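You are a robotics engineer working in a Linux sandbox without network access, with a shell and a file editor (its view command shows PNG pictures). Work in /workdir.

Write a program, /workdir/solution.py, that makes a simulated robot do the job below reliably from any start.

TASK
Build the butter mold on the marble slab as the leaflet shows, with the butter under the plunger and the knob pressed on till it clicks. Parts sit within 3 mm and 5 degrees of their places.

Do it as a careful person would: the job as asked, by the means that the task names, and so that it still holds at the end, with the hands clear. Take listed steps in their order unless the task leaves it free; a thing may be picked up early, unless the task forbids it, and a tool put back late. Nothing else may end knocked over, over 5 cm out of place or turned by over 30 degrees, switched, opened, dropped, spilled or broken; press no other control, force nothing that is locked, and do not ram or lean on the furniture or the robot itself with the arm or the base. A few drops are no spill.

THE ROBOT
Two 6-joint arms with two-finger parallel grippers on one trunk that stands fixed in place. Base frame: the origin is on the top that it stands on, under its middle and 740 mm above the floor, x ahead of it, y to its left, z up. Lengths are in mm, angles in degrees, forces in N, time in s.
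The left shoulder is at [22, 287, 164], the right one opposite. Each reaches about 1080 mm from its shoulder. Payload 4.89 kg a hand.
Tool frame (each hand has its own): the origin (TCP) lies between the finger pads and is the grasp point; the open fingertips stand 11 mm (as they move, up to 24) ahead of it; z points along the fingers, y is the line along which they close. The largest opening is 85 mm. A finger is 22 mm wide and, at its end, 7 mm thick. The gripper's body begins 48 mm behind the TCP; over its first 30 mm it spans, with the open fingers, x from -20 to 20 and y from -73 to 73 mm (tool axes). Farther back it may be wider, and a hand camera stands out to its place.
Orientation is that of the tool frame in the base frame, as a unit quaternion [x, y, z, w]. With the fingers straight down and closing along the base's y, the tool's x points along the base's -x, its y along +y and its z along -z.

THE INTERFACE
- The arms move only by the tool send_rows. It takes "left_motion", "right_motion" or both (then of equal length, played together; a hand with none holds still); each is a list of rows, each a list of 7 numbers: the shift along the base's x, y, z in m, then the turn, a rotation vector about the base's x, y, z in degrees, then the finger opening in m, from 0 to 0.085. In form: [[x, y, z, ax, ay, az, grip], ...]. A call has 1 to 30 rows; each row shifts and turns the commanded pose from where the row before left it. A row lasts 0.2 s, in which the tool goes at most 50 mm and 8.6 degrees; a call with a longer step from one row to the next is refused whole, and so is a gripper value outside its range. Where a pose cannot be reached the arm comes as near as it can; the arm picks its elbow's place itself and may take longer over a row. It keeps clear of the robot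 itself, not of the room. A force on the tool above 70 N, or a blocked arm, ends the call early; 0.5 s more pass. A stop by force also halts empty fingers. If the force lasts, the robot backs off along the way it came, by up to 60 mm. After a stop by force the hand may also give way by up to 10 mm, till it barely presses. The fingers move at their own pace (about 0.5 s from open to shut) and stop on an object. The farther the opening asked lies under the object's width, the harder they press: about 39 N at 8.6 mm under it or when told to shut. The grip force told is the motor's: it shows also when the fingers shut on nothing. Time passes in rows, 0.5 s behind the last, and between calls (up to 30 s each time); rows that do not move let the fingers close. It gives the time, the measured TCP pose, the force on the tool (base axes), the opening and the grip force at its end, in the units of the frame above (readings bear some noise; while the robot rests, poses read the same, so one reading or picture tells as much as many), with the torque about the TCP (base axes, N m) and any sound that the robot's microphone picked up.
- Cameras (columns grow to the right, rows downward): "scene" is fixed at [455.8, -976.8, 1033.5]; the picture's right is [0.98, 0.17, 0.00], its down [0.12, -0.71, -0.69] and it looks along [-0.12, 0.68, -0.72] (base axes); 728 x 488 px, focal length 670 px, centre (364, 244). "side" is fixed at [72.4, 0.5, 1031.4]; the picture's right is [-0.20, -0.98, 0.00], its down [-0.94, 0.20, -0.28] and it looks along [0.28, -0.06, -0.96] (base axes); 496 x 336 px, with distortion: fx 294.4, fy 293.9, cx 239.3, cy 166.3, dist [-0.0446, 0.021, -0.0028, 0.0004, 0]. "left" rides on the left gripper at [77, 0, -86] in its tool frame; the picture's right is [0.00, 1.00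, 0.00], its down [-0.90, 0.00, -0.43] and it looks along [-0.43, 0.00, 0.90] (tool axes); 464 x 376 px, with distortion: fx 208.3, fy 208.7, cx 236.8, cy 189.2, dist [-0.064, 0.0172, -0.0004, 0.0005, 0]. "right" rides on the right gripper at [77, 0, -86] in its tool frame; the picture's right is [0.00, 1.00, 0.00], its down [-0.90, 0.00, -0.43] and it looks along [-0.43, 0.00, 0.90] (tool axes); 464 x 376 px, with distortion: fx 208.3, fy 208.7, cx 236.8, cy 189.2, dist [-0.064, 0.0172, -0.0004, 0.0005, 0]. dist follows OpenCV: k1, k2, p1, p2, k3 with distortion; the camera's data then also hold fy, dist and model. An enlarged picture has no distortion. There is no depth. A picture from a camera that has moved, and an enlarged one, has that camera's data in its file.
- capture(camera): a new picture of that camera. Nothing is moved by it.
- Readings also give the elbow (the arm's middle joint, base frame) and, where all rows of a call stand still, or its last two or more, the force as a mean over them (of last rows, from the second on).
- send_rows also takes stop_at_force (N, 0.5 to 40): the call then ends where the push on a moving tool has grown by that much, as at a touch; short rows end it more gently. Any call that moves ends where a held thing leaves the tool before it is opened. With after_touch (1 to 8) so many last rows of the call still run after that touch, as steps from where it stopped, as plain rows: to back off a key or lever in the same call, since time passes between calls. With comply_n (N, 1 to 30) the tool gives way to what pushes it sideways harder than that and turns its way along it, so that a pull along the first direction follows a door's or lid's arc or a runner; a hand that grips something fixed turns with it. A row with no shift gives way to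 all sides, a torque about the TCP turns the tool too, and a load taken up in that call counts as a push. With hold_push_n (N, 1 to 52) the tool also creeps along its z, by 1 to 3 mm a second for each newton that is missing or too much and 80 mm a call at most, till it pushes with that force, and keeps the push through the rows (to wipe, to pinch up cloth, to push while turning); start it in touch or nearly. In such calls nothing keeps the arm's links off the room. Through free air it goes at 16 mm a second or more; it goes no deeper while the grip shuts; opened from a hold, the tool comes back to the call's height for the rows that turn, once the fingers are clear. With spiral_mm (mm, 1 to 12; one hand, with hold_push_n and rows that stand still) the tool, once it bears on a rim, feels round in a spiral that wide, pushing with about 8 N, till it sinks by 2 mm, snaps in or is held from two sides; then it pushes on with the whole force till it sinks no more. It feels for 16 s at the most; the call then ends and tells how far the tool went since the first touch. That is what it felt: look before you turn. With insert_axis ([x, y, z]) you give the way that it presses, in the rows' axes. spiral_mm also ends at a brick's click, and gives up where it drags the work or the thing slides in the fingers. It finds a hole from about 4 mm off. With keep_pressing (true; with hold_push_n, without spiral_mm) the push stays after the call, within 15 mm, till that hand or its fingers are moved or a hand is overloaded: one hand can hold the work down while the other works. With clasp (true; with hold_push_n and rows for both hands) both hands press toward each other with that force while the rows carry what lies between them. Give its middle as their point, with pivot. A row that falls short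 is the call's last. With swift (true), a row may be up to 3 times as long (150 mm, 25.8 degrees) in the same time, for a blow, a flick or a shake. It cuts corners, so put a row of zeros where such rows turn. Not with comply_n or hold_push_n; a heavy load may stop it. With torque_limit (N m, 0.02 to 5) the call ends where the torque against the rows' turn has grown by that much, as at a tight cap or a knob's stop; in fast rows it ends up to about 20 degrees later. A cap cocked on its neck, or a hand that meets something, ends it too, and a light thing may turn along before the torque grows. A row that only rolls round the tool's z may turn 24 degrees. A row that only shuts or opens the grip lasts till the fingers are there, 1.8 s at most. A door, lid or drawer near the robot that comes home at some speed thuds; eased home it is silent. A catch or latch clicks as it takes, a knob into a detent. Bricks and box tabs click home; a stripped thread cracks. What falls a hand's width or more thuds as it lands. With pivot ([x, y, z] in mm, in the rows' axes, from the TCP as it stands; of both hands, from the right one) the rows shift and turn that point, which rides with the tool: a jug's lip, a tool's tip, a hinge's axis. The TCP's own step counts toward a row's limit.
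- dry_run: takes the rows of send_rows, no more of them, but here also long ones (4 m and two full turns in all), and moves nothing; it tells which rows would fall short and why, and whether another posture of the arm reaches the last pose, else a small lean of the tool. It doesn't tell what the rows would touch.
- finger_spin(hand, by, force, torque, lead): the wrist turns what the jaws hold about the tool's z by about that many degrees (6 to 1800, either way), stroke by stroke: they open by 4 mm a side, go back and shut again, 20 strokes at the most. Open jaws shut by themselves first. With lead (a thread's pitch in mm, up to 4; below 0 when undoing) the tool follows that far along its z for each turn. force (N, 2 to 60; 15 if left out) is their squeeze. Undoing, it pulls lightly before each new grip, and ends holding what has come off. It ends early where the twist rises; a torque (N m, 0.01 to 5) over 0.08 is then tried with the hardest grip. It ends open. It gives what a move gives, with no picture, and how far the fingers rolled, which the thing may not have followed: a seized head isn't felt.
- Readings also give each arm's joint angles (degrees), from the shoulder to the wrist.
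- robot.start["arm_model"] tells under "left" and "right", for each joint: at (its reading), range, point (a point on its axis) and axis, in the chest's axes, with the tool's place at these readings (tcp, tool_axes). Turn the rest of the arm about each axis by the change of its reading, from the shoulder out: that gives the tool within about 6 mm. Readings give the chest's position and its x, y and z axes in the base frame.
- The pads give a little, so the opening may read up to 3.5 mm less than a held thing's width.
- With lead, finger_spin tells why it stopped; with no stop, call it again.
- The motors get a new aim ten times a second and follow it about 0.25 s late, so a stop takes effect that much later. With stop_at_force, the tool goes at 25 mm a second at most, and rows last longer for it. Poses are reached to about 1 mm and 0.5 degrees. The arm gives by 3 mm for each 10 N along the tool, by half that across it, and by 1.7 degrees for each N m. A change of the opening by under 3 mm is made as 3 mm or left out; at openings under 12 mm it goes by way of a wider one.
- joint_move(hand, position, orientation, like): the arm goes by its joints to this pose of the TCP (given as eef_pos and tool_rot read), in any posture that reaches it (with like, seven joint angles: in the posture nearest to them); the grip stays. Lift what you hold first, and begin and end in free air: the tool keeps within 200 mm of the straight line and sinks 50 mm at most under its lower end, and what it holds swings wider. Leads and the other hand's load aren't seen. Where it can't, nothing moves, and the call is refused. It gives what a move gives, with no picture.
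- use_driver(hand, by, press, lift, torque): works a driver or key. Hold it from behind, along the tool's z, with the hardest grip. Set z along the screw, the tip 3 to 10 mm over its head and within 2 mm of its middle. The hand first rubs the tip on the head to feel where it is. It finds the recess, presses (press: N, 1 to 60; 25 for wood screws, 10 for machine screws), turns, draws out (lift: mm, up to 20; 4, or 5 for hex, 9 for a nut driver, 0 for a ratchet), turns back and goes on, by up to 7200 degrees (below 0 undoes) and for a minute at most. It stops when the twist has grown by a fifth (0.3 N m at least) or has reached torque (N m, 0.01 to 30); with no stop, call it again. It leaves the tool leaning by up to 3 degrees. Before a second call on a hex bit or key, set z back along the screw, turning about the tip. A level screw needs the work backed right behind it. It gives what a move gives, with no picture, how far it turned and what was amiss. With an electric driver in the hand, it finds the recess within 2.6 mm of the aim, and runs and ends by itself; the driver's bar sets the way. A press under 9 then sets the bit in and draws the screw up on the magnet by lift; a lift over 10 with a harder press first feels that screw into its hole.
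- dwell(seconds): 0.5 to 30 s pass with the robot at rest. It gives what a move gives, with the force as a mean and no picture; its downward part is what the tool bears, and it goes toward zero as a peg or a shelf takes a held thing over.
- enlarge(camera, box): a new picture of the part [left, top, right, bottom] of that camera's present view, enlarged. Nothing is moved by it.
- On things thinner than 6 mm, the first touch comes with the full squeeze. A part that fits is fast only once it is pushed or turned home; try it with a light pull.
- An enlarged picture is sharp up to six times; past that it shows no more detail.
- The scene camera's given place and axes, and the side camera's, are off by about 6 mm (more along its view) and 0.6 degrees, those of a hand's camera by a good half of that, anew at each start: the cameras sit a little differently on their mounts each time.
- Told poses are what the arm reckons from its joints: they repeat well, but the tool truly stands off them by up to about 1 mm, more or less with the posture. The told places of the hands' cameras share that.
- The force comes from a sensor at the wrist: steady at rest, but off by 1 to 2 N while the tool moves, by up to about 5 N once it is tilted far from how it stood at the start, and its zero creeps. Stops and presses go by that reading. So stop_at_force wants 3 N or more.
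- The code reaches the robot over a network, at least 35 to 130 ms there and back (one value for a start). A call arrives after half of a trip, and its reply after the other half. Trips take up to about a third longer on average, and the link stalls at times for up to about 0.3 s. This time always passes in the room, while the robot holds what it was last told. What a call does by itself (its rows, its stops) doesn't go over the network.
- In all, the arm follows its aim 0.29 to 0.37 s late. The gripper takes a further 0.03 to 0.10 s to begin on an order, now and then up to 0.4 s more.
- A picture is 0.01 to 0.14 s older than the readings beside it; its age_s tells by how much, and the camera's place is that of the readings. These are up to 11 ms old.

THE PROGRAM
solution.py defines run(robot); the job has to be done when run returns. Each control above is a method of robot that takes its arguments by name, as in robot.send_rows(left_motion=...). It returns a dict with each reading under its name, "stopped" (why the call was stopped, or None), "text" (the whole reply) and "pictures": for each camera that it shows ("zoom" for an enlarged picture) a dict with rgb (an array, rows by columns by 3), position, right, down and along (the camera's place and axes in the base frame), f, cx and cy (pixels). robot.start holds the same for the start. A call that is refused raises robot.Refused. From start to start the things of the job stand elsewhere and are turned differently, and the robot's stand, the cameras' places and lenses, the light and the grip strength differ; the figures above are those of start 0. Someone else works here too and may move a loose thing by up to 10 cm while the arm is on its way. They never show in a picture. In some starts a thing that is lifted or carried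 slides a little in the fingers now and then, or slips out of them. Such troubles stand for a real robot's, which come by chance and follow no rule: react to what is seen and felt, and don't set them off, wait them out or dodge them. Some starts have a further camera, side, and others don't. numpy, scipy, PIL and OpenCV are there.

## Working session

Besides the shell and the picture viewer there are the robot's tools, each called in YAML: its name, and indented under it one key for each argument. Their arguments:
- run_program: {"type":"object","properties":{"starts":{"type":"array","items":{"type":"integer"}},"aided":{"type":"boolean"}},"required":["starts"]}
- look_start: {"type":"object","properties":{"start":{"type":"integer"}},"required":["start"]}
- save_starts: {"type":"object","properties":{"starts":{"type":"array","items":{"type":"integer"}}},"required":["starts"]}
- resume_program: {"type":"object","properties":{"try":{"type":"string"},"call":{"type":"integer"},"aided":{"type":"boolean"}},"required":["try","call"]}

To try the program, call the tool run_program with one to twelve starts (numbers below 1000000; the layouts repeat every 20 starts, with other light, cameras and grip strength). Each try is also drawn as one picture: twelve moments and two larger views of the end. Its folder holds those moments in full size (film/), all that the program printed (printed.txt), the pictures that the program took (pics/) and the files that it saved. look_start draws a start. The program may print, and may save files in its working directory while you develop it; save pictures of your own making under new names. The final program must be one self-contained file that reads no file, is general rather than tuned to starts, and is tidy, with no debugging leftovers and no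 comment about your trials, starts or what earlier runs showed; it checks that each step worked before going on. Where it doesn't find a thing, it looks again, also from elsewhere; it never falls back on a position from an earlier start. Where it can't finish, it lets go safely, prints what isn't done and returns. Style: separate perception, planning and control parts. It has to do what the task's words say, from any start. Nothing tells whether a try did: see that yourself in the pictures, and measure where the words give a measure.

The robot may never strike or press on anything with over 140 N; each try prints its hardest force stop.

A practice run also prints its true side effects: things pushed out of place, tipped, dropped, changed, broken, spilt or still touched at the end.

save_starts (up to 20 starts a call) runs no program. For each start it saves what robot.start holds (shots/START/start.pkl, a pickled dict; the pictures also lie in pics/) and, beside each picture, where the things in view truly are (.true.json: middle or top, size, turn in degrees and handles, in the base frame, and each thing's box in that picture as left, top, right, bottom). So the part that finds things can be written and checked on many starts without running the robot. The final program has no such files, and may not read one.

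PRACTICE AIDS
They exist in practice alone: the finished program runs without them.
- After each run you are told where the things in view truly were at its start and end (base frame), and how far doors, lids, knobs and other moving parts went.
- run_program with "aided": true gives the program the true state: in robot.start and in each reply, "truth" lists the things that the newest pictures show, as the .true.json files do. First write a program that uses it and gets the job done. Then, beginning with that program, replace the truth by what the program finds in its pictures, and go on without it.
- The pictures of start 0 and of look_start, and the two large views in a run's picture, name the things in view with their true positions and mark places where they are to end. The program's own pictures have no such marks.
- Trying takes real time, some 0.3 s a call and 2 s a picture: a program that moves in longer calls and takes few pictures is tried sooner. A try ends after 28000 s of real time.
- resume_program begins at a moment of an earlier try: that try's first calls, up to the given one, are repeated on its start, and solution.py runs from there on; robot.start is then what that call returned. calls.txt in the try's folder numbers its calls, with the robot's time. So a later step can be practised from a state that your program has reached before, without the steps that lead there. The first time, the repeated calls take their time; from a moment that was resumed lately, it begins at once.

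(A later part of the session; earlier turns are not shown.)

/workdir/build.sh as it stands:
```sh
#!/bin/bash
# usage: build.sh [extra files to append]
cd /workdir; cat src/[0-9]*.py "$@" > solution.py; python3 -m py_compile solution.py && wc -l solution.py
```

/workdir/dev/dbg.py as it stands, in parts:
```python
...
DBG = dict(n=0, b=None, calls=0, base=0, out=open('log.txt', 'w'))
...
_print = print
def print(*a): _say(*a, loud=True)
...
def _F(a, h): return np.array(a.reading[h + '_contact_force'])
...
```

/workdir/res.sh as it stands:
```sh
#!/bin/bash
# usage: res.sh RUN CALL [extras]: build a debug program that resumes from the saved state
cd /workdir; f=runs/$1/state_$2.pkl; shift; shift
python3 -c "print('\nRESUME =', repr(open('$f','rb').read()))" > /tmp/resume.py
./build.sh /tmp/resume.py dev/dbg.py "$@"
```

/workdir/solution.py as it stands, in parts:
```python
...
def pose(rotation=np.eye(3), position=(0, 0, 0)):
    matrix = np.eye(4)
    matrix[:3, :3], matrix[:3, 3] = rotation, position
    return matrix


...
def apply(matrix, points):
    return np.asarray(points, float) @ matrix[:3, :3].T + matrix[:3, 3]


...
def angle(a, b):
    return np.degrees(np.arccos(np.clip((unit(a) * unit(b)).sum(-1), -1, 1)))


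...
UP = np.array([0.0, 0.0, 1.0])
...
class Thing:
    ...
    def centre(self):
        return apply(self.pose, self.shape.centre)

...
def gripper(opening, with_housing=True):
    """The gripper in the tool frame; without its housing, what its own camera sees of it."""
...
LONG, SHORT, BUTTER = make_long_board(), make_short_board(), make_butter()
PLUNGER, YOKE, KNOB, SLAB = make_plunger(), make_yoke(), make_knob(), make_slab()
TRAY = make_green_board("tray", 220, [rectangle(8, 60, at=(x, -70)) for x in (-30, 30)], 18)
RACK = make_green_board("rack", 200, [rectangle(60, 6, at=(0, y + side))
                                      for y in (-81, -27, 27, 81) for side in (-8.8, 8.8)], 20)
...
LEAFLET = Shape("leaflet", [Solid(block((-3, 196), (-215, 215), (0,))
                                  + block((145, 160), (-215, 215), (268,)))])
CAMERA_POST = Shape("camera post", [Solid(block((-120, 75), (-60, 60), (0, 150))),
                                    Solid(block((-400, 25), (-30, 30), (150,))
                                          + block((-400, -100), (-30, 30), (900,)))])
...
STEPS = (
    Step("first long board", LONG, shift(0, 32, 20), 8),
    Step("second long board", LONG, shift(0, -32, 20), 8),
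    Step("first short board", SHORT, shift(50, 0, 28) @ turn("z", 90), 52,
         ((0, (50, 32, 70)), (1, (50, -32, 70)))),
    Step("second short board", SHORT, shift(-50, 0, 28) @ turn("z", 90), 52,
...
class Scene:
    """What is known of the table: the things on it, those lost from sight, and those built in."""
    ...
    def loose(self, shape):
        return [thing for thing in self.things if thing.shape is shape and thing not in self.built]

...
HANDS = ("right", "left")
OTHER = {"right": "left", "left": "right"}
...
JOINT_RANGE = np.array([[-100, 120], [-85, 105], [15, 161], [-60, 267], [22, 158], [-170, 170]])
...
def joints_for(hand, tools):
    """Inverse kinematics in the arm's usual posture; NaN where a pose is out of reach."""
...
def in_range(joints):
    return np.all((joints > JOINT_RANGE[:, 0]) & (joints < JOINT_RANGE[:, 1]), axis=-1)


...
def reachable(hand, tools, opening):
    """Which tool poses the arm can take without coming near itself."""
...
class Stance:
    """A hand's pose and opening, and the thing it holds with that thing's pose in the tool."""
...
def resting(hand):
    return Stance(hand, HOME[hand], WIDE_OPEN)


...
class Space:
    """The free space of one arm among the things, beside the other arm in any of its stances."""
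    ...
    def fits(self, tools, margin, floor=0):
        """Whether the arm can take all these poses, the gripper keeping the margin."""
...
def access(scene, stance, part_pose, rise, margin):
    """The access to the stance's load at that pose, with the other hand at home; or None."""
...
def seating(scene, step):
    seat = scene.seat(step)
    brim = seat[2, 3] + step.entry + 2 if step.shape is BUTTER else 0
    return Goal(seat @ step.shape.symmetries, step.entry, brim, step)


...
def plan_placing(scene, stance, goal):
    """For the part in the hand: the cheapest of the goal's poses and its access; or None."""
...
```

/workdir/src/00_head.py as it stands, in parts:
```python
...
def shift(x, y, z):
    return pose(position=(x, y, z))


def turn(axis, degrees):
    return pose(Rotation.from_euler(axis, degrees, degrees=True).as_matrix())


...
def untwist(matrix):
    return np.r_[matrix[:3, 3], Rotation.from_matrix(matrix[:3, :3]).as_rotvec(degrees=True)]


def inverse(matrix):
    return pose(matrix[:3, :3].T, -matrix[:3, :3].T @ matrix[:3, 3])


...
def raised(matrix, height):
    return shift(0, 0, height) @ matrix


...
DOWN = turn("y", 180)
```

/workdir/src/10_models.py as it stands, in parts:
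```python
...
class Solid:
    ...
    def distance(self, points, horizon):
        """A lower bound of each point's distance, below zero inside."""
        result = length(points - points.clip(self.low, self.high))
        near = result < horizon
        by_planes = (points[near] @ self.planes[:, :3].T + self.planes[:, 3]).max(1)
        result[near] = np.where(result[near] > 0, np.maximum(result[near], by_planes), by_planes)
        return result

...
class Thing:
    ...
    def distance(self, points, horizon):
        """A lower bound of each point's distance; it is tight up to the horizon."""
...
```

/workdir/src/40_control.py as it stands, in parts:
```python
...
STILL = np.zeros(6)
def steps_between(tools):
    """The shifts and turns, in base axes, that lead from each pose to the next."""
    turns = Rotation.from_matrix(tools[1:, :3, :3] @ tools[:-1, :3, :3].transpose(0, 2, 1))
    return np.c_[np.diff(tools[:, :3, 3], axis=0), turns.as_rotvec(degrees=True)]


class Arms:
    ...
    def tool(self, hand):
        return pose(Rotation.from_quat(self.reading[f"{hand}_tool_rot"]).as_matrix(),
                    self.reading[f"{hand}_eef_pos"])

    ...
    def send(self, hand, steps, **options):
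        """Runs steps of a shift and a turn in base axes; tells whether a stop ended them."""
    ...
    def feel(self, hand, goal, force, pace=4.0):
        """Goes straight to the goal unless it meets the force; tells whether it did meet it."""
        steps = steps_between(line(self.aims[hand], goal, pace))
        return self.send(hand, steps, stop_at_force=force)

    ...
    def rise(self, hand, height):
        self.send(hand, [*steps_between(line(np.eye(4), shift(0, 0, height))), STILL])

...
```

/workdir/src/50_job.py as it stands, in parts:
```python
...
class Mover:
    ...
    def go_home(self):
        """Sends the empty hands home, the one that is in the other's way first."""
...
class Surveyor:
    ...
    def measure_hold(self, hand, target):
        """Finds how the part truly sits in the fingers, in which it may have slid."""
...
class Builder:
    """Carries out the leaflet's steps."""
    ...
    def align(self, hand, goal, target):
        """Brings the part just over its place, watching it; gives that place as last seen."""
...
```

View /workdir/runs/019_start40/film.png

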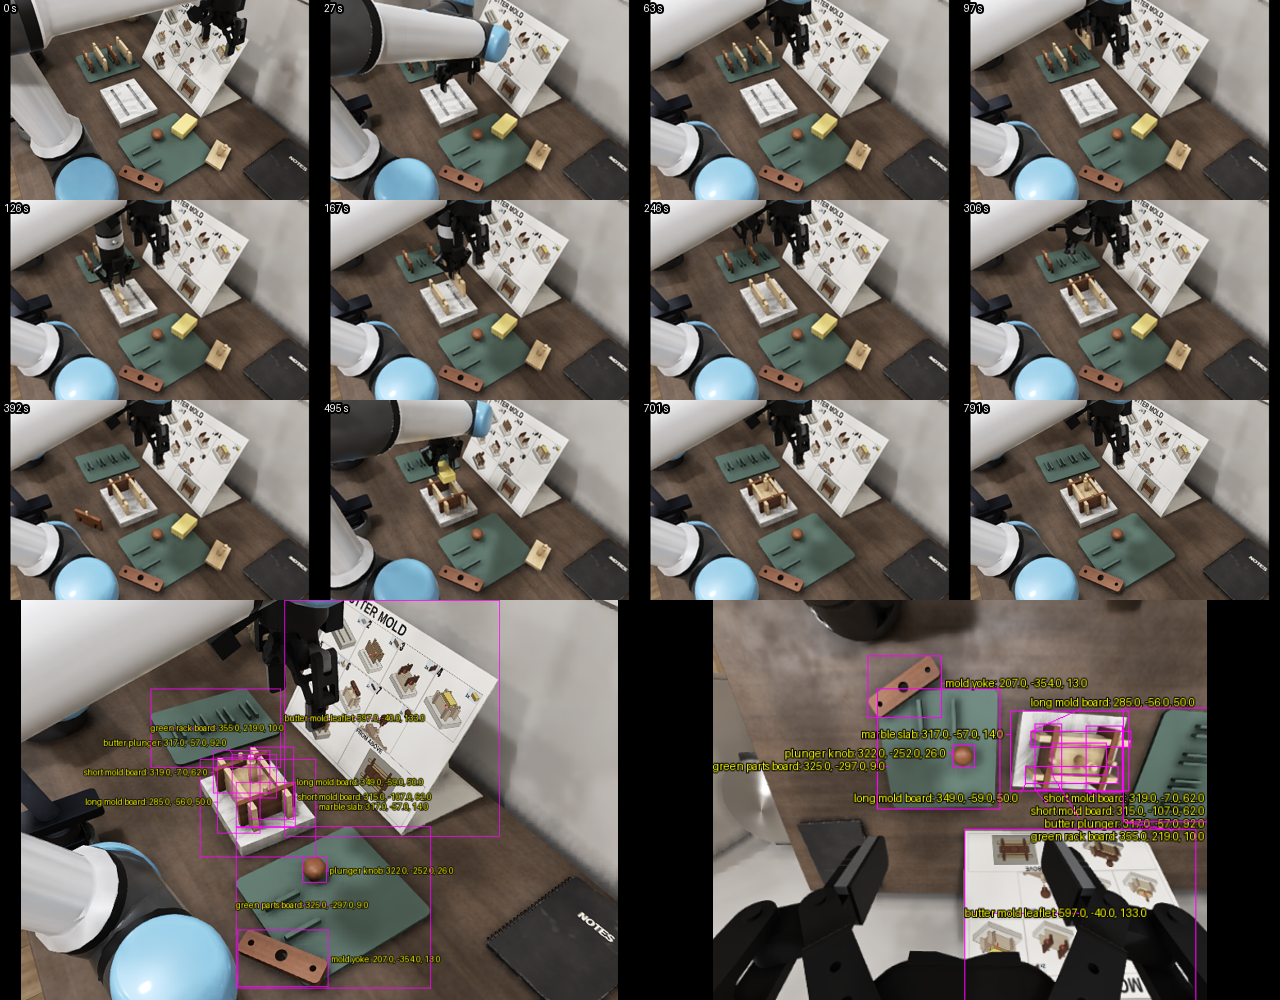

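```bash
cd /workdir; cat runs/019_start41/log.txt | cut -c1-190 | head -150
```

```text
[  8     9]   fit slab 0.64 [279.2  49.2  14. ] [83.1 -0.   0. ] # 1 0.5s spot
[ 20    33]   fit slab 0.65 [279.2  49.2  14. ] [83.1 -0.   0. ] # 2 0.5s spot
[ 34    63]   fit long board 0.91 [380.3 349.6  36.5] [95.8 -0.1 -0.4] # 3 0.5s spot
[ 35    63]   fit long board 0.93 [272.5 338.7  36. ] [95.8 -0.1 -0. ] # 4 0.5s spot
[ 37    63]   fit long board 0.91 [380.2 349.6  36.5] [95.8 -0.1 -0.4] # 5 0.6s spot
[ 39    63]   fit short board 0.58 [326.7 344.2  39.9] [95.8 -0.2 -0.2] # 6 0.9s spot
[ 40    63]   fit short board 0.12 [343.1 -38.4  58. ] [-47.1  88.8   4.1] # 7 0.6s spot
[ 41    63]   fit short board 0.81 [218.4 333.7  39.9] [95.8 -1.1  0.2] # 8 0.5s spot
[ 42    63]   fit short board 0.82 [218.4 333.7  39.9] [95.9 -1.   0.3] # 9 0.5s spot
[ 44    63]   fit short board 0.55 [326.7 344.2  39.9] [95.8 -0.2 -0.2] # 10 0.8s spot
[ 45    63]   fit short board 0.12 [339.5 -47.4  58. ] [-65.   80.8  36.8] # 11 0.6s spot
[ 47    63]   fit butter 0.96 [ 345.  -164.6   21.3] [ 1.2 -0.6 -1.2] # 12 0.4s spot
[ 49    63]   fit plunger 0.51 [ 120.1 -610.1   23.8] [  1.6  -2.1 111.5] # 13 0.7s spot
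[ 50    63]   fit plunger 0.82 [ 392.9 -273.4   39.6] [173.1  -8.7   1.1] # 14 0.6s spot
[ 52    63]   fit yoke 0.77 [ 183.5 -288.2   12.2] [160.5  -0.3   1.7] # 15 0.5s spot
[ 53    63]   fit yoke 0.10 [ 333.6 -119.    72. ] [  13.6   84.6 -172. ] # 16 0.3s spot
[ 55    63]   fit knob 0.92 [356.2 -87.2  24. ] [-2.3  3.8  6.6] # 17 0.4s spot
[ 57    63]   fit rack 0.63 [299.7 341.6  10. ] [95.8 -0.   0. ] # 18 1.3s spot
[ 58    63]   fit rack 0.61 [ 234.4 -178.    10. ] [90.5  0.  -0. ] # 19 0.6s spot
[ 60    63]   fit tray 0.79 [ 266.4 -188.1    9. ] [-89.6  -0.    0. ] # 20 0.6s spot
[ 60    63] STATE 0 built
[ 62    63] plan_pick seat ('left', 'long board', array([380., 350.,  59.]), 'lean', 0, 'open', 30) 0.3s
[ 66    94]   fit long board 0.89 [379.9 348.7  35.7] [95.8  0.1 -0. ] # 21 0.9s locate
[ 66    94] plan_pick seat ('left', 'long board', array([380., 349.,  58.]), 'lean', 0, 'open', 30) 0.2s
[ 67    97]   fingers left 30 gap 30.4 N 0.1
[ 70   106]   fit long board 0.94 [379.1 349.9  36. ] [95.8 -1.8  0.3] # 22 0.1s confirm_unmoved
[ 71   109]   feel left free left [ 1.07 -0.51 -0.38] F [-0.3  0.   0.1] 
[ 72   111]   fingers left 0 gap 10.0 N 34.4
[ 79   140]   measure long board 0.89 off [-0.86 -0.45 62.   -0.57  0.04 -0.02] # 23 0.5s
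[ 80   143]   feel left free left [ 0.51 -0.91 -0.7 ] F [ 0.3  0.7 -0.7] 
[ 82   143]   measure long board 0.92 off [-1.02 -0.38 12.18  0.12  0.01  0.13] # 24 0.6s
[ 83   145]   feel left free left [ 0.08 -1.16 -0.78] F [ 0.5  0.3 -0.5] 
[ 84   147]   feel left stop left [-0.22 -0.66 -6.68] F [-0.2 -0.2 -1.1] 
[ 85   148]   feel left free left [-0.32 -0.66  0.  ] F [-0.1  0.9 -1.1] 
[ 86   149]   feel left stop left [-0.02 -0.16 -5.28] F [-0.3 -0.6 -0.8] 
[ 87   150]   feel left free left [ 0.28 -0.23  0.1 ] F [ 0.5 -0.1 -1.1] 
[ 88   152]   feel left stop left [ 0.48  0.47 -4.68] F [-1.3  1.9  3.9] 
[ 89   152]   feel left free left [-0.11 -0.79  0.3 ] F [ 0.7  0.3 -1.3] 
[ 90   154]   feel left stop left [-0.31  0.21 -5.18] F [-0.2  0.3 -1. ] 
[ 91   155]   feel left free left [ 0.22 -0.46  0.3 ] F [-0.2  0.6 -0.8] 
[ 92   156]   feel left stop left [ 0.22 -0.36 -4.58] F [0.2 0.2 0.2] 
[ 93   157]   feel left free left [-0.05 -0.06  0.1 ] F [-0.2 -0.5 -1.8] 
[ 94   158]   feel left stop left [ 0.15  0.74 -4.98] F [ 0.2 -0.4 -0.4] 
[ 95   160]   feel left free left [ 0.3  -0.74  0.6 ] F [-2.8  0.5 -2.2] 
[ 96   161]   feel left stop left [ 0.3  -0.24 -4.38] F [-0.2 -0.6 -0.2] 
[ 97   162]   feel left free left [-0.03 -0.28  0.2 ] F [ 0.   0.2 -1. ] 
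[ 98   163]   feel left stop left [-0.23  1.02 -4.78] F [-0.1 -0.5 -0.5] 
[ 99   164]   feel left free left [-0.29  0.12 -0.7 ] F [-0.4  0.3 -1.4] 
[100   165]   feel left stop left [-0.09 -0.08 -4.28] F [-0.1  0.7 -0.3] 
[101   166]   feel left free left [0.16 0.15 0.  ] F [-0.7  0.3 -1.5] 
[102   168]   feel left stop left [ 0.26  0.15 -5.68] F [-0.8 -2.3 -0.8] 
[103   169]   feel left free left [-0.72 -0.86 -0.08] F [ 0.   0.5 -1.2] 
[103   169] Trying again: the long board does not go down into its place.
[110   191]   measure long board 0.87 off [-1.15  0.22 64.72 -0.02  2.17 -0.12] # 25 0.6s
[111   195]   feel left free left [-0.42 -0.32 -0.01] F [ 0.   0.2 -0.5] 
[113   195]   measure long board 0.91 off [ 0.02  0.3  11.88  0.12  0.06  0.29] # 26 0.5s
[114   197]   feel left free left [-0.26 -0.8   0.32] F [-0.4  0.2 -0.7] 
[115   198]   feel left stop left [ 0.14 -0.3  -7.18] F [-0.7  0.5 -1.7] 
[116   199]   feel left free left [ 0.24 -0.2  -0.6 ] F [ 0.4  0.2 -1.2] 
[117   200]   feel left stop left [ 0.44 -0.2  -7.88] F [ 0.4  0.2 -1.1] 
[118   202]   feel left free left [ 0.13 -0.17  0.2 ] F [ 0.   0.2 -1.3] 
[119   203]   feel left stop left [ 0.73  0.03 -7.78] F [-1.5  0.1 -0.6] 
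[120   204]   feel left free left [-0.56 -0.03 -0.2 ] F [-0.2  0.3 -1.9] 
[121   205]   feel left stop left [-0.26  0.07 -7.98] F [ 0.5  0.1 -1.3] 
[122   206]   feel left free left [-0.73 -0.6   0.2 ] F [-0.3  0.4 -1.8] 
[123   207]   feel left stop left [ 0.07 -0.6  -7.48] F [-1.   0.5 -1.4] 
[124   208]   feel left free left [-0.39 -0.6  -0.6 ] F [ 0.4  0.4 -0.9] 
[125   210]   feel left stop left [-0.09 -0.   -7.98] F [-0.1 -0.2 -0.3] 
[126   211]   feel left free left [-0.35 -0.38  0.1 ] F [ 0.4  0.2 -1. ] 
[127   212]   feel left stop left [-0.15  0.12 -8.58] F [-0.9  0.5 -1.1] 
[128   213]   feel left free left [-0.08 -0.22  0.  ] F [-0.2  0.1 -1.5] 
[129   214]   feel left stop left [-0.08  0.38 -7.58] F [-0.4  0.5 -1.6] 
[130   215]   feel left free left [-0.14  0.09 -0.2 ] F [-0.4  0.9 -1.5] 
[131   217]   feel left free left [-0.24 -0.61 -2.18] F [-0.8  4.4  5.5] 
[132   218]   fingers left 30.0 gap 30.0 N 0.0
[135   221]   measure long board 0.94 off [-0.   -0.09  0.01 -0.14 -0.08  0.13] # 27 0.5s
[135   221] STATE 1 built
[144   248]   fit long board 0.87 [271.7 338.3  36.9] [95.8  0.1  0.2] # 28 1.1s locate
[144   248] plan_pick seat ('left', 'long board', array([272., 338.,  60.]), 'lean', 0, 'open', 30) 0.3s
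[145   251]   fingers left 30 gap 30.4 N 0.1
[147   255]   fit long board 0.95 [271.5 338.6  36.8] [95.8 -0.2  0.3] # 29 0.1s confirm_unmoved
[148   258]   feel left free left [-0.06  0.31 -0.83] F [ 0.   0.7 -0.6] 
[149   260]   fingers left 0 gap 10.0 N 33.0
[155   284]   measure long board 0.76 off [ 0.57 -0.24 65.24 -0.37 -0.09  0.83] # 30 0.6s
[156   288]   feel left free left [-0.54  0.7  -0.74] F [ 0.5  0.8 -1.7] 
[158   288]   measure long board 0.82 off [ 0.89  0.4  12.69 -0.09 -0.1   0.29] # 31 0.6s
[159   290]   feel left free left [-0.39  0.76 -0.78] F [ 0.5  0.7 -1.6] 
[160   292]   feel left stop left [-0.29  0.86 -8.08] F [0.4 0.5 0.4] 
[161   293]   feel left free left [-0.29  0.26 -0.5 ] F [ 0.5  0.3 -1.4] 
[162   294]   feel left stop left [ 0.31  0.26 -7.28] F [-0.2  1.  -1.5] 
[163   295]   feel left free left [ 0.01  0.29 -0.9 ] F [ 0.6  0.5 -1.4] 
[164   296]   feel left stop left [ 0.51  0.19 -8.08] F [-0.6  0.9 -1.2] 
[165   297]   feel left free left [-0.49  0.43  0.2 ] F [ 0.4  0.6 -2.2] 
[166   299]   feel left stop left [-0.29  0.23 -1.98] F [ 0.4  0.9 -0.5] 
[167   300]   fingers left 30.0 gap 30.0 N 0.0
[170   302]   measure long board 0.90 off [ 0.05  0.3  -0.25  0.16 -0.12 -0.15] # 32 0.6s
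[170   302] STATE 2 built
[175   316] plan_pick seat ('left', 'short board', array([327., 344.,  51.]), 'lean', 0, 'open', 30) 0.3s
[179   327]   fit short board 0.85 [324.9 343.7  41.6] [95.7  0.1  0.1] # 33 0.9s locate
[179   327] plan_pick seat ('left', 'short board', array([325., 344.,  52.]), 'lean', 0, 'open', 30) 0.2s
[180   330]   fingers left 30 gap 30.4 N 0.0
[182   333]   fit short board 0.70 [325.5 344.1  41.4] [95.7 -0.1  0. ] # 34 0.4s confirm_unmoved
[183   337]   feel left free left [-0.25 -0.23 -0.33] F [ 0.4  0.6 -0.3] 
[184   339]   fingers left 0 gap 10.0 N 33.7
[189   355]   measure short board 0.69 off [ 0.85  1.54 84.5   0.61  0.28  0.01] # 35 1.3s
[190   358]   feel left free left [-0.91 -0.89 -0.2 ] F [ 0.1  0.3 -0.4] 
[192   358]   measure short board 0.69 off [ 1.22  1.18 55.97  0.13 -0.46  0.02] # 36 4.2s
[193   364]   feel left free left [-1.03 -1.01  0.14] F [ 0.   0.2 -0.8] 
[194   368]   feel left stop left [-0.73 -0.41 -1.76] F [0.1 0.7 0.4] 
[195   369]   fingers left 30.0 gap 30.0 N 0.1
[198   371]   measure short board 0.73 off [ 0.44  0.65 -0.12  0.81  0.2  -0.07] # 37 1.5s
[198   371] STATE 3 built
[207   392]   fit short board 0.73 [218.1 332.9  41.2] [95.8 -0.2  0.1] # 38 1.3s locate
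[207   392] plan_pick seat ('left', 'short board', array([218., 330.,  51.]), 'lean', 20, 'open', 30) 0.3s
[208   395]   fingers left 30 gap 30.0 N 0.0
[210   401]   fit short board 0.58 [217.7 333.5  41.6] [96.  -0.2  0.5] # 39 0.4s confirm_unmoved
[211   404]   feel left free left [ 0.51  0.46 -0.32] F [ 0.8  0.7 -1.3] 
[212   406]   fingers left 0 gap 10.0 N 34.2
[218   424]   measure short board 0.73 off [-0.47  1.34 85.13  0.56 -0.02  0.69] # 40 1.5s
[219   428]   feel left free left [ 0.42 -0.39 -0.52] F [0.3 0.8 0.5] 
[221   428]   measure short board 0.72 off [-0.56  0.18 56.57  0.1   0.06  0.05] # 41 4.7s
[222   434]   feel left free left [ 0.49 -0.13 -0.67] F [0.4 0.7 0.5] 
[223   438]   feel left free left [-0.11  0.07 -1.87] F [-0.2  2.1  7. ] 
[224   439]   fingers left 30.0 gap 30.0 N 0.1
[227   442]   measure short board 0.75 off [ 0.01 -0.33 -0.12 -0.23  0.11  0.  ] # 42 1.5s
[227   442] STATE 4 built
[236   466]   fit butter 0.98 [ 345.1 -164.7   23.3] [ 1.4  0.2 -0.4] # 43 0.6s locate
[236   466] plan_pick seat ('right', 'butter', array([ 345., -165.,   47.]), 'lean', 0, 'open', 68) 0.3s
[237   468]   fingers right 68 gap 68.0 N 0.0
[239   475]   fit butter 0.96 [ 345.1 -164.7   23.4] [1.4 0.1 0.1] # 44 0.1s confirm_unmoved
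[240   478]   feel right free left [-1.53 -0.27 -0.68] F [0.1 0.2 0.9] 
[241   480]   fingers right 42.5 gap 44.9 N 9.6
[246   498]   measure butter 0.85 off [  0.18  -1.52 107.67   1.46  -0.32   0.01] # 45 0.8s
[247   503]   feel right free left [-0.03 -1.24 -0.02] F [ 0.4  0.  -0.3] 
[249   503]   measure butter 0.88 off [ 1.22  0.42 55.89  0.68 -0.4   0.17] # 46 0.9s
[250   505]   feel right free left [-0.06 -1.01  0.37] F [ 0.2  0.3 -0.3] 
[251   507]   feel right free left [-0.16 -0.71 -0.13] F [ 0.2  0.4 -0.3] 
[252   508]   fingers right 64.9 gap 65.7 N 0.1
[255   510]   measure butter 0.74 off [ 1.22  0.02  0.75  2.01 -0.57  3.22] # 47 0.8s
[255   510] STATE 5 built
[265   533]   fit plunger 0.89 [ 392.8 -273.3   40.2] [173.1  -8.9   1.1] # 48 0.8s locate
[265   533] plan_pick seat ('right', 'plunger', array([ 396., -273.,   59.]), 'lean', 8, 'open', 36) 0.3s
[266   536]   fingers right 36 gap 36.4 N 0.0
[268   541]   fit plunger 0.88 [ 393.3 -273.4   40.2] [173.1  -8.8   1.2] # 49 0.1s confirm_unmoved
[269   544]   feel right free left [ 0.67 -0.29 -0.25] F [0.6 0.5 1.3] 
[270   545]   fingers right 6 gap 16.0 N 32.0
[275   561]   measure plunger 0.77 off [ 0.35 -0.63 66.85 -0.07  0.2   0.11] # 50 1.1s
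[276   565]   feel right free left [ 0.32 -0.62 -0.75] F [0.1 0.5 0.5] 
[278   565]   measure plunger 0.81 off [-0.42 -0.59 26.45 -0.06 -0.15  0.09] # 51 1.0s
[279   567]   feel right free left [ 0.53 -0.28 -0.36] F [0.2 0.3 0.4] 
```

```bash
cd /workdir; cat > dev/exp7.py <<'EOF'

def _lower(self, hand, goal, target):
    arms = self.arms
    for method in ('spiral', 'stir'):
        for dx, dy, dyaw in ((1.5, 0, 0), (0, 1.3, 0), (-1.5, -1.2, 0), (0.5, 0.5, 0.6), (2, 1.5, -0.4)):
            target = self.align(hand, goal, target)
            hold0 = self.mover.holds[hand]
            bottom = target @ shift(dx, dy, 0) @ turn('z', dyaw) @ inverse(hold0)
            arms.feel(hand, raised(bottom, goal.entry + 2), 8)
            h = lambda: round(arms.tool(hand)[2, 3] - bottom[2, 3], 2)
            t0 = arms.reading['clock']
            if method == 'spiral':
                arms.send(hand, [STILL] * 3, hold_push_n=8, spiral_mm=3, insert_axis=[0, 0, -1])
                print(method, dx, dy, dyaw, 'h', h(), 'F', _F(arms, hand), arms.reading['stopped'], [l for l in DBG['text'].splitlines() if 'spiral' in l or 'felt' in l or 'sank' in l][:2])
            else:
                for radius in (0, 0.7, 1.3, 2.0, 2.6):
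                    if radius:
                        z = arms.tool(hand)[2, 3] - bottom[2, 3]
                        ring = [raised(bottom, z - 1.5)] + [shift(radius * np.cos(a), radius * np.sin(a), z - 1.5) @ bottom for a in np.linspace(0, 2.25 * np.pi, 19)] + [raised(bottom, z - 1.5)] * 2
                        arms.send(hand, steps_between(np.array([arms.aims[hand]] + ring)))
                        print('    stirred', radius, 'h', h(), 'F', _F(arms, hand), 'T', arms.reading[hand + '_torque'])
                    arms.feel(hand, raised(bottom, -2), 3.5, 1.0)
                    if h() < 1.5: break
                print(method, dx, dy, dyaw, 'radius', radius, 'h', h(), 'F', _F(arms, hand))
            t1 = arms.reading['clock']
            arms.rise(hand, goal.entry + 6 - h())
            self.eyes.measure_hold(hand, target)
            print('   took', round(t1 - t0, 1), 'hold change', untwist(inverse(hold0) @ self.mover.holds[hand]))
    raise SystemExit
Builder.lower = _lower
EOF
./res.sh 019_start41 60 dev/exp7.py
```

```text
2030 solution.py
```

resume_program:
  try: "019_start41"
  call: 60

```text
start 41: the program ran to its end; ended at 336 s after 155 calls; force stops 0; side effects: mold side0 is still touched; picture: runs/020_start41/film.png
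truly, at the start (base frame, mm): marble slab middle [281.0, 60.0, 14.0], turned -97.0 degrees; long mold board middle [379.0, 349.0, 38.0], turned -84.0 degrees; short mold board middle [326.0, 344.0, 42.0], turned -84.0 degrees; long mold board middle [272.0, 338.0, 38.0], turned -84.0 degrees; short mold board middle [218.0, 333.0, 42.0], turned -84.0 degrees; cold butter block middle [345.0, -165.0, 23.0], turned -179.0 degrees; butter plunger middle [393.0, -273.0, 40.0], turned -7.0 degrees; mold yoke middle [184.0, -288.0, 14.0], turned 160.0 degrees; plunger knob middle [356.0, -89.0, 26.0], turned 151.0 degrees; butter mold leaflet middle [536.0, 93.0, 133.0], turned -90.0 degrees; ball of twine middle [576.0, 610.0, 35.0], turned -160.0 degrees; green rack board middle [299.0, 341.0, 10.0], turned -84.0 degrees; green parts board middle [266.0, -188.0, 9.0], turned -90.0 degrees; notebook middle [531.0, -450.0, 7.0], turned -86.0 degrees
truly, at the end (base frame, mm): marble slab middle [281.0, 60.0, 14.0], turned -97.0 degrees; long mold board middle [252.0, 61.0, 64.0], turned 83.0 degrees; short mold board middle [326.0, 344.0, 42.0], turned -84.0 degrees; long mold board middle [272.0, 338.0, 38.0], turned -84.0 degrees; short mold board middle [218.0, 333.0, 42.0], turned -84.0 degrees; cold butter block middle [345.0, -165.0, 23.0], turned -179.0 degrees; butter plunger middle [393.0, -273.0, 40.0], turned -7.0 degrees; mold yoke middle [184.0, -288.0, 14.0], turned 160.0 degrees; plunger knob middle [356.0, -89.0, 26.0], turned 151.0 degrees; green parts board middle [266.0, -188.0, 9.0], turned -90.0 degrees; butter mold leaflet middle [536.0, 93.0, 133.0], turned -90.0 degrees; green rack board middle [299.0, 341.0, 10.0], turned -84.0 degrees
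ral 0.5 0.5 0.6 h 0.1 F [-0.9  1.   2.3] stopped in row 3 (left hand): it sank and bears again, or is held from two sides; the commanded pose is now the measured one ['stopped in row 3 (left hand): it sank and bears again, or is held from two sides; the commanded pose is now the measured one']
[124   188]    took 5.6 hold change [ 0.5   0.23  0.03  0.07 -0.6   0.08]
[129   197] spiral 2 1.5 -0.4 h 0.02 F [-0.1  1.1 -0.3] stopped in row 3 (left hand): it sank and bears again, or is held from two sides; the commanded pose is now the measured one ['stopped in row 3 (left hand): it sank and bears again, or is held from two sides; the commanded pose is now the measured one']
[132   198]    took 5.9 hold change [ 0.05 -0.05 -0.1  -0.04  0.05  0.1 ]
[141   211]     stirred 0.7 h 5.89 F [1.  4.9 3.9] T [-0.16, 0.05, 0.0]
[143   218]     stirred 1.3 h 4.79 F [-0.4  5.2  0.4] T [-0.03, 0.05, 0.09]
[145   224]     stirred 2.0 h 0.39 F [0.3 4.4 0.3] T [0.02, 0.06, 0.09]
[146   226] stir 1.5 0 0 radius 2.0 h 0.29 F [0.5 5.1 2.5]
[149   227]    took 22.1 hold change [-0.09 -0.04 -0.18 -0.07  0.08  0.01]
[158   240]     stirred 0.7 h 5.25 F [-2.7  0.8 -0.2] T [0.0, 0.19, 0.02]
[159   242] stir 0 1.3 0 radius 0.7 h 0.25 F [-1.4  0.6  0.5]
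[162   243]    took 9.5 hold change [ 0.06 -0.32  0.02 -0.14  0.17 -0.03]
[171   256]     stirred 0.7 h 5.99 F [-0.6 -3.7  2.3] T [0.15, -0.04, 0.02]
[173   262]     stirred 1.3 h 6.09 F [ 1.1 -3.9  1.2] T [-0.06, -0.1, -0.11]
[175   269]     stirred 2.0 h 5.49 F [ 2.5 -4.2 -1.1] T [-0.24, -0.09, -0.09]
[177   276]     stirred 2.6 h 2.19 F [ 1.8 -4.  -2.1] T [-0.29, -0.11, -0.07]
[178   277] stir -1.5 -1.2 0 radius 2.6 h 1.69 F [ 0.5 -2.5 -1.3]
[181   278]    took 28.4 hold change [ 0.37 -0.02  0.08  0.09 -0.26 -0.08]
[190   291]     stirred 0.7 h 5.95 F [-2.   1.5  1.7] T [-0.26, 0.11, -0.15]
[192   298]     stirred 1.3 h 4.35 F [-2.5  1.4 -1.6] T [-0.08, 0.17, -0.26]
[193   300] stir 0.5 0.5 0.6 radius 1.3 h -0.45 F [-0.2  1.2 -0.9]
[196   301]    took 16.1 hold change [ 0.23 -0.01 -0.03 -0.12 -0.18 -0.08]
[205   314]     stirred 0.7 h 7.1 F [-1.6  1.6  3.5] T [-0.21, 0.09, -0.06]
[207   320]     stirred 1.3 h 6.9 F [-0.8  5.4  3.1] T [-0.17, 0.02, -0.05]
[209   326]     stirred 2.0 h 7.2 F [-1.1  3.5  2.2] T [0.1, 0.03, 0.05]
[211   333]     stirred 2.6 h 7.8 F [1.4 1.7 1.6] T [-0.13, -0.07, 0.02]
[212   334] stir 2 1.5 -0.4 radius 2.6 h 7.8 F [ 0.6  0.9 -0.9]
[215   335]    took 27.3 hold change [-0.18  0.04  0.08  0.16  0.17  0.06]
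```

```bash
cd /workdir; grep -v "^.*measure\|feel" runs/020_start41/log.txt | cut -c1-170 | head -30
```

```text
[ 62    81] plan_pick seat ('left', 'long board', array([380., 350.,  59.]), 'lean', 0, 'open', 30) 0.3s
[ 66    92]   fit long board 0.86 [379.8 348.7  35.9] [95.8  0.1 -0.1] # 1 0.7s locate
[ 66    92] plan_pick seat ('left', 'long board', array([380., 349.,  59.]), 'lean', 0, 'open', 30) 0.2s
[ 67    95]   fingers left 30 gap 29.6 N 0.0
[ 70   104]   fit long board 0.95 [379.2 349.6  36.3] [95.8 -0.2  0.2] # 2 0.1s confirm_unmoved
[ 72   108]   fingers left 0 gap 10.0 N 34.1
[ 91   151]    took 5.7 hold change [-0.39 -0.04  0.04  0.07  0.35  0.04]
[102   161]    took 3.9 hold change [ 0.06 -0.37  0.15 -0.03 -0.03  0.05]
[113   175]    took 7.3 hold change [ 0.17  0.25  0.04 -0.16 -0.53 -0.19]
[124   188]    took 5.6 hold change [ 0.5   0.23  0.03  0.07 -0.6   0.08]
[132   198]    took 5.9 hold change [ 0.05 -0.05 -0.1  -0.04  0.05  0.1 ]
[141   211]     stirred 0.7 h 5.89 F [1.  4.9 3.9] T [-0.16, 0.05, 0.0]
[143   218]     stirred 1.3 h 4.79 F [-0.4  5.2  0.4] T [-0.03, 0.05, 0.09]
[145   224]     stirred 2.0 h 0.39 F [0.3 4.4 0.3] T [0.02, 0.06, 0.09]
[146   226] stir 1.5 0 0 radius 2.0 h 0.29 F [0.5 5.1 2.5]
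[149   227]    took 22.1 hold change [-0.09 -0.04 -0.18 -0.07  0.08  0.01]
[158   240]     stirred 0.7 h 5.25 F [-2.7  0.8 -0.2] T [0.0, 0.19, 0.02]
[159   242] stir 0 1.3 0 radius 0.7 h 0.25 F [-1.4  0.6  0.5]
[162   243]    took 9.5 hold change [ 0.06 -0.32  0.02 -0.14  0.17 -0.03]
[171   256]     stirred 0.7 h 5.99 F [-0.6 -3.7  2.3] T [0.15, -0.04, 0.02]
[173   262]     stirred 1.3 h 6.09 F [ 1.1 -3.9  1.2] T [-0.06, -0.1, -0.11]
[175   269]     stirred 2.0 h 5.49 F [ 2.5 -4.2 -1.1] T [-0.24, -0.09, -0.09]
[177   276]     stirred 2.6 h 2.19 F [ 1.8 -4.  -2.1] T [-0.29, -0.11, -0.07]
[178   277] stir -1.5 -1.2 0 radius 2.6 h 1.69 F [ 0.5 -2.5 -1.3]
[181   278]    took 28.4 hold change [ 0.37 -0.02  0.08  0.09 -0.26 -0.08]
[190   291]     stirred 0.7 h 5.95 F [-2.   1.5  1.7] T [-0.26, 0.11, -0.15]
[192   298]     stirred 1.3 h 4.35 F [-2.5  1.4 -1.6] T [-0.08, 0.17, -0.26]
[193   300] stir 0.5 0.5 0.6 radius 1.3 h -0.45 F [-0.2  1.2 -0.9]
[196   301]    took 16.1 hold change [ 0.23 -0.01 -0.03 -0.12 -0.18 -0.08]
[205   314]     stirred 0.7 h 7.1 F [-1.6  1.6  3.5] T [-0.21, 0.09, -0.06]
```

```bash
cd /workdir; grep "spiral" runs/020_start41/printed.txt | cut -c1-170 | head -30; grep -n "spiral" runs/020_start41/calls.txt | head -3
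```

```text
[ 88   149] spiral 1.5 0 0 h 0.07 F [0.3 0.7 1.2] stopped in row 3 (left hand): it sank and bears again, or is held from two sides; the commanded pose is now the measured
[ 99   160] spiral 0 1.3 0 h -0.18 F [-1.2  0.6  2.7] stopped in row 3 (left hand): it sank and bears again, or is held from two sides; the commanded pose is now the meas
[110   174] spiral -1.5 -1.2 0 h -0.2 F [ 0.6 -0.8 -0.9] stopped in row 3 (left hand): it sank and bears again, or is held from two sides; the commanded pose is now the m
[121   186] spiral 0.5 0.5 0.6 h 0.1 F [-0.9  1.   2.3] stopped in row 3 (left hand): it sank and bears again, or is held from two sides; the commanded pose is now the me
[129   197] spiral 2 1.5 -0.4 h 0.02 F [-0.1  1.1 -0.3] stopped in row 3 (left hand): it sank and bears again, or is held from two sides; the commanded pose is now the me
```

```bash
cd /workdir; export OMP_NUM_THREADS=1; ./build.sh; cat > dev/h2.py <<'EOF'
import sys,pickle,glob,time,re; sys.path.insert(0,'/workdir')
from solution import *
import solution as S
np.set_printoptions(precision=2,suppress=True,linewidth=170)
SHAPES = {s.name: s for s in (LONG, SHORT, BUTTER, PLUNGER, YOKE, KNOB, SLAB, TRAY, RACK, LEAFLET, CAMERA_POST)}
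def states(run): return sorted(glob.glob(f'/workdir/runs/{run}/state_*.pkl'),key=lambda f:int(f.split('_')[-1][:-4]))
def load(run,idx=-1):
    D=pickle.load(open(states(run)[idx],'rb')); sc=Scene(); every=[Thing(SHAPES[n],p) for n,p,_ in D['things']]
    sc.things=[t for t,e in zip(every,D['things']) if not e[2]]; sc.lost=[t for t in every if t not in sc.things]
    sc.built=[every[i] for i in D['built']]; sc.slab=next(t for t in every if t.shape is SLAB); sc.wall=D['wall']
    return sc
def put(thing,centre,ypr):
    thing.pose=shift(*centre)@pose(Rotation.from_euler('ZYX',ypr,degrees=True).as_matrix())@shift(*-thing.shape.centre)
def ypr(T): return Rotation.from_matrix(T[:3, :3]).as_euler('ZYX', degrees=True).round(1)
EOF
cat > dev/t10.py <<'EOF'
from h2 import *
from collections import Counter
for run,c,a in (('019_start40',(207.5,-354,13.8),(121.6,4.5,-7.6)),('019_start41',(184,-288,14),(160.5,0,0)),('019_start43',(205,-283.6,16.6),(147.5,4.1,-17.7)),('019_start47',(137.8,-241.6,5.8),(71.5,0,0)),('019_start48',(134,-162,6),(96,0,0))):
    sc=load(run); y=sc.loose(YOKE)[0]; put(y,c,a); print(run,len(sc.built),[ (str(t),t.centre.round()) for t in sc.things if t not in sc.built and t.shape.colour])
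    goal=seating(sc,STEPS[6])
    for hand in HANDS:
        why=Counter()
        for g in YOKE.grips:
            tool=y.pose@g.tool
            if angle(tool[:3,2],-UP)>95: continue
            j=joints_for(hand,tool)
            if not in_range(j)[0]: why['range %s'%np.flatnonzero(~((j[0]>JOINT_RANGE[:,0])&(j[0]<JOINT_RANGE[:,1])))]+=1; continue
            if not reachable(hand,tool[None],40)[0]: why['self']+=1; continue
            if apply(tool, gripper(g.width).corners)[:, 2].min() <= 0: why['floor']+=1; continue
            st=Stance(hand,tool,g.width,y,inverse(g.tool))
            sp=Space(sc,Stance(hand,tool,g.width+8),[resting(OTHER[hand])])
            if not sp.fits(tool,-100): why['other arm/things']+=1; continue
            if not sp.fits(tool,1.0): why['gripper clearance']+=1; continue
            if not access(sc,st,y.pose,30,1.0): why['access']+=1; continue
            if not plan_placing(sc,st,goal): why['placing']+=1; continue
            why['ok']+=1
        print('  ',hand,dict(why))
EOF
cd dev; python3 t10.py
```

```text
1913 solution.py
019_start40 6 [('slab', array([317., -57.,  14.])), ('yoke', array([ 208., -354.,   14.])), ('knob', array([ 323., -253.,   24.])), ('rack', array([357., 218.,  10.])), ('tray', array([ 326., -299.,    9.]))]
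   right {'range [0 1 2 3 4 5]': 34, 'range [5]': 33, 'self': 43, 'range [2 5]': 14, 'range [2]': 82, 'range [1]': 4, 'range [1 2]': 13, 'range [0]': 20, 'range [0 2]': 14, 'floor': 151, 'gripper clearance': 2, 'range [1 2 5]': 1, 'range [1 2 3]': 4, 'access': 1}
   left {'other arm/things': 115, 'range [1 2 3]': 138, 'range [5]': 34, 'floor': 83, 'range [2]': 4, 'range [4]': 40, 'range [1 2 3 5]': 2}
019_start41 6 [('slab', array([281.,  60.,  14.])), ('yoke', array([ 184., -288.,   14.])), ('knob', array([356., -87.,  24.])), ('rack', array([300., 342.,  10.])), ('tray', array([ 266., -188.,    9.]))]
   right {'range [2]': 126, 'range [5]': 46, 'gripper clearance': 14, 'self': 77, 'range [0 2]': 16, 'range [0 1 2 3 4 5]': 70, 'range [1 3 4]': 2, 'range [3 4]': 4, 'floor': 149, 'access': 4, 'range [1 2 3]': 8}
   left {'other arm/things': 177, 'floor': 91, 'gripper clearance': 19, 'range [1 2 3]': 140, 'range [2]': 4, 'self': 4, 'range [4 5]': 2, 'range [4]': 62, 'range [3]': 8, 'range [1 2 3 4]': 4, 'range [1 2 3 5]': 2, 'access': 3}
019_start43 6 [('slab', array([315.,  25.,  14.])), ('yoke', array([ 205., -284.,   17.])), ('knob', array([ 234., -143.,   24.])), ('rack', array([338., 285.,  10.])), ('tray', array([ 336., -233.,    9.]))]
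   right {'range [0 1 2 3 4 5]': 48, 'gripper clearance': 7, 'self': 54, 'range [2]': 62, 'range [1 2]': 14, 'range [1 2 3]': 22, 'floor': 153, 'range [1]': 2, 'access': 8, 'range [2 3]': 6}
   left {'other arm/things': 164, 'range [1 2 3]': 34, 'range [2]': 4, 'floor': 144, 'gripper clearance': 2, 'range [5]': 2, 'self': 6, 'range [4 5]': 10, 'range [4]': 10}
019_start47 6 [('slab', array([256.,  18.,  14.])), ('yoke', array([ 138., -242.,    6.])), ('knob', array([ 287., -228.,   24.])), ('rack', array([310., 290.,  10.])), ('tray', array([ 296., -245.,    9.]))]
   right {'range [2]': 28, 'range [0 1 2 3 4 5]': 96, 'range [1 2]': 6, 'access': 33, 'floor': 216, 'range [3 4]': 18, 'range [4]': 34, 'self': 59, 'gripper clearance': 18, 'range [5]': 4, 'range [0 2 4]': 4}
   left {'other arm/things': 126, 'floor': 142, 'self': 44, 'range [4]': 80, 'range [3]': 20, 'access': 2, 'gripper clearance': 12, 'range [3 5]': 2, 'range [1 2 3]': 78, 'range [2]': 6, 'range [1 2 3 5]': 4}
019_start48 6 [('slab', array([270.,  83.,  14.])), ('yoke', array([ 134., -162.,    6.])), ('knob', array([ 271., -172.,   24.])), ('rack', array([297., 331.,  10.])), ('tray', array([ 278., -217.,    9.]))]
   right {'gripper clearance': 50, 'range [0 1 2 3 4 5]': 70, 'range [1 2]': 10, 'range [2]': 44, 'other arm/things': 46, 'floor': 204, 'range [3]': 22, 'range [3 4]': 20, 'range [4]': 40, 'self': 4, 'range [1 3]': 2, 'range [5]': 4}
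   left {'other arm/things': 138, 'gripper clearance': 23, 'range [5]': 29, 'floor': 152, 'self': 36, 'range [4]': 100, 'range [3]': 18, 'range [3 5]': 2, 'range [1 2 3]': 12, 'range [1 2 3 5]': 4, 'range [2]': 2}
```

```bash
cd /workdir; cat dev/selfc.py; grep -h "slipped\|Trying\|Stopped\|gone" runs/019_start4*/log.txt | cut -c1-120 | awk '{$1="";$2="";print}' | sort | uniq -c | sort -rn | head -40; for i in 0 1 2 3 4 5 6 7 8 9; do echo == 4$i; grep -h "Trying\|Stopped\|gone\|>>" runs/019_start4$i/log.txt | cut -c1-140 | uniq -f2 | head -14; done
```

```text
from kin0 import *
import re,collections
D=pickle.load(open('../runs/005_start9/D.pkl','rb'))['dry']
def caps(q):
    T,c=chain('right',q); S,E,W,P,n,d1,d2,a,z=[c[k][0] for k in 'S E W P n d1 d2 a z'.split()]; T=T[0]; up=np.array([0,0,1.]); t=lambda *p:T[:3,:3]@p+T[:3,3]
    return dict(base=(S-160*up,S-100*up,75),sh=(S-100*up,S+20*up,60),ua0=(S+38*n,S+158*n,60),ua=(S+138*n,S+138*n+400*d1,50),fa=(E+10*d2,E+390*d2,38),w1=(W-20*n,W+120*n,40),w2=(P-110*a,P+10*a,40),w3=(P-20*z,P+100*z,40),body=(t(0,0,-150),t(0,0,-90),42),cam=(t(40,0,-110),t(80,0,-100),20),kn=(t(0,-45,-55),t(0,45,-55),22),fing=(t(0,-30,5),t(0,30,5),12))
def sd(A,B):
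    t=np.linspace(0,1,25)[:,None]; p=A[0]+t*(A[1]-A[0]); d=B[1]-B[0]; s=(((p-B[0])@d)/(d@d)).clip(0,1); return np.linalg.norm(p-B[0]-s[:,None]*d,axis=1).min()-A[2]-B[2]
pairs=[(a,b) for a in('base','sh','ua0','ua') for b in('fa','w1','w2','w3','body','cam','kn','fing') if (a,b)!=('ua','fa')]
okm=[];bad=[]
for Ts,txt in D:
    m=re.search(r'\(row (\d+)',txt); k=int(m.group(1)) if m else len(Ts)
    if m and k<=5: continue
    q=ik('right',Ts)
    f=lambda i:(lambda C:[sd(C[a],C[b]) for a,b in pairs])(caps(q[i]))
    okm.append(f(k-1)); 
    if m and 'body' in txt: bad.append((f(k),float(re.search(r'short by ([\d.]+)',txt).group(1))))
    elif m: print(txt[:150],q[k].round())
okm=np.array(okm); B=np.array([b for b,_ in bad]); lo=okm.min(0)
for p,l,col in zip(pairs,lo,B.T): 
    n=(B.argmin(1)==pairs.index(p))
    if n.any(): print(p,'min ok %.1f'%l,'n',n.sum(),'bad dist',np.percentile(col[n],[0,25,50,75,100]).round(1))
print(np.percentile(okm.min(1),[0,5,25,50]),np.percentile(B.min(1),[0,50,75,90,95,100]))
     43   Trying again: no grip on the yoke will do.
      9   Trying again: no grip on the butter will do.
      7   Trying again: no grip on the short board will do.
      7   Stopped: the same step went wrong too often.
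      4   Trying again: the short board is not in its place yet.
      3   Trying again: the long board does not go down into its place.
      3   Trying again: the butter is not in its place yet.
      1   gone ['short board'] # 39
      1   gone ['knob'] # 52
      1   Trying again: the yoke slipped out of the fingers.
      1   Trying again: the short board slipped out of the fingers.
      1   Trying again: the short board has slid too far in the fingers.
      1   Trying again: the right hand was stopped on its way.
      1   Trying again: the long board slipped out of the fingers.
      1   Trying again: the left hand was stopped on its way.
      1   Trying again: the knob has slid too far in the fingers.
== 40
[102   182] Trying again: the long board slipped out of the fingers.
[164   334] Trying again: the short board has slid too far in the fingers.
[187   381] Trying again: the short board is not in its place yet.
[285   596] Trying again: no grip on the yoke will do.
[341   776] Stopped: the same step went wrong too often.
== 41
[103   169] Trying again: the long board does not go down into its place.
[293   590] Trying again: no grip on the yoke will do.
[349   781] Stopped: the same step went wrong too often.
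== 42
[221   418] Trying again: the butter is not in its place yet.
[326   662]       >> send_rows None ['heard: snap']
== 43
[131   224] Trying again: the long board does not go down into its place.
[265   483] Trying again: the butter is not in its place yet.
[275   513] Trying again: no grip on the butter will do.
[318   623] Trying again: no grip on the yoke will do.
[374   793] Stopped: the same step went wrong too often.
== 44
[179   360] Trying again: the short board is not in its place yet.
[324   692] Trying again: the knob has slid too far in the fingers.
[352   755]       >> send_rows None ['heard: snap']
== 45
[175   349]       >> send_rows stopped in row 9 (left hand): the held thing left the tool; the commanded pose is now the measured one ['hear
[176   352] Trying again: the left hand was stopped on its way.
[176   352] Trying again: the short board slipped out of the fingers.
[186   364] Trying again: no grip on the short board will do.
[228   459] Stopped: the same step went wrong too often.
== 46
[192   356] Trying again: the short board is not in its place yet.
[357   713]       >> send_rows None ['heard: snap']
== 47
[251   534] Trying again: no grip on the yoke will do.
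[253   557] gone ['knob'] # 52
[260   564] Trying again: no grip on the yoke will do.
[309   774] Stopped: the same step went wrong too often.
== 48
[179   352] Trying again: the short board is not in its place yet.
[282   570]       >> send_rows stopped in row 13 (right hand): the held thing left the tool; the commanded pose is now the measured one []
[283   575] Trying again: the right hand was stopped on its way.
[283   575] Trying again: the yoke slipped out of the fingers.
[293   586] Trying again: no grip on the yoke will do.
[335   705] Stopped: the same step went wrong too often.
== 49
[158   302] gone ['short board'] # 39
[219   428] Trying again: the butter is not in its place yet.
[229   458] Trying again: no grip on the butter will do.
[278   683] Stopped: the same step went wrong too often.
```

```bash
cd /workdir; cat > dev/exp8.py <<'EOF'

def run(robot):
    b = Builder(robot); arms = b.arms; DBG['b'] = b
    b.mover.go_home()
    def dry(lt, rts, lo, ro):
        L = np.r_[steps_between(np.array([arms.tool('left'), lt])), np.zeros((len(rts), 6))]
        R = np.r_[np.zeros((1, 6)), steps_between(np.array([arms.tool('right'), *rts]))]
        rows = lambda S, o: np.c_[S[:, :3] / 1000, S[:, 3:], np.full(len(S), o / 1000)].tolist()
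        r = robot.dry_run(left_motion=rows(L, lo), right_motion=rows(R, ro))
        _print(r['text'][:500])
    P = shift(330, 0, 230)
    for name, lt, rt, lo, ro in (
        ('90deg crossed', P @ turn('x', -45) @ DOWN, P @ turn('x', 45) @ DOWN @ turn('z', 90), 30, 60),
        ('90deg parallel', P @ turn('x', -45) @ DOWN @ turn('z', 90), P @ turn('x', 45) @ DOWN @ turn('z', 90), 30, 30),
        ('150deg crossed', P @ turn('x', -75) @ DOWN, P @ turn('x', 75) @ DOWN @ turn('z', 90), 38, 58),
        ('150deg parallel', P @ turn('x', -75) @ DOWN, P @ turn('x', 75) @ DOWN, 38, 38)):
        ds = np.arange(140, -21, -8)
        _print(name, 'row 2 =', ds[0], 'step -8', reachable('left', lt[None], lo), reachable('right', rt[None], ro), joints_for('left', lt), joints_for('right', rt))
        dry(lt, [rt @ shift(0, 0, -d) for d in ds], lo, ro)
        _print('  gaps', [(int(d), round(Thing(gripper(lo), lt).distance(apply(rt @ shift(0, 0, -d), gripper(ro).skin), 100).min())) for d in ds[6:]])
EOF
./res.sh 019_start41 60 dev/exp8.py
```

```text
2020 solution.py
```

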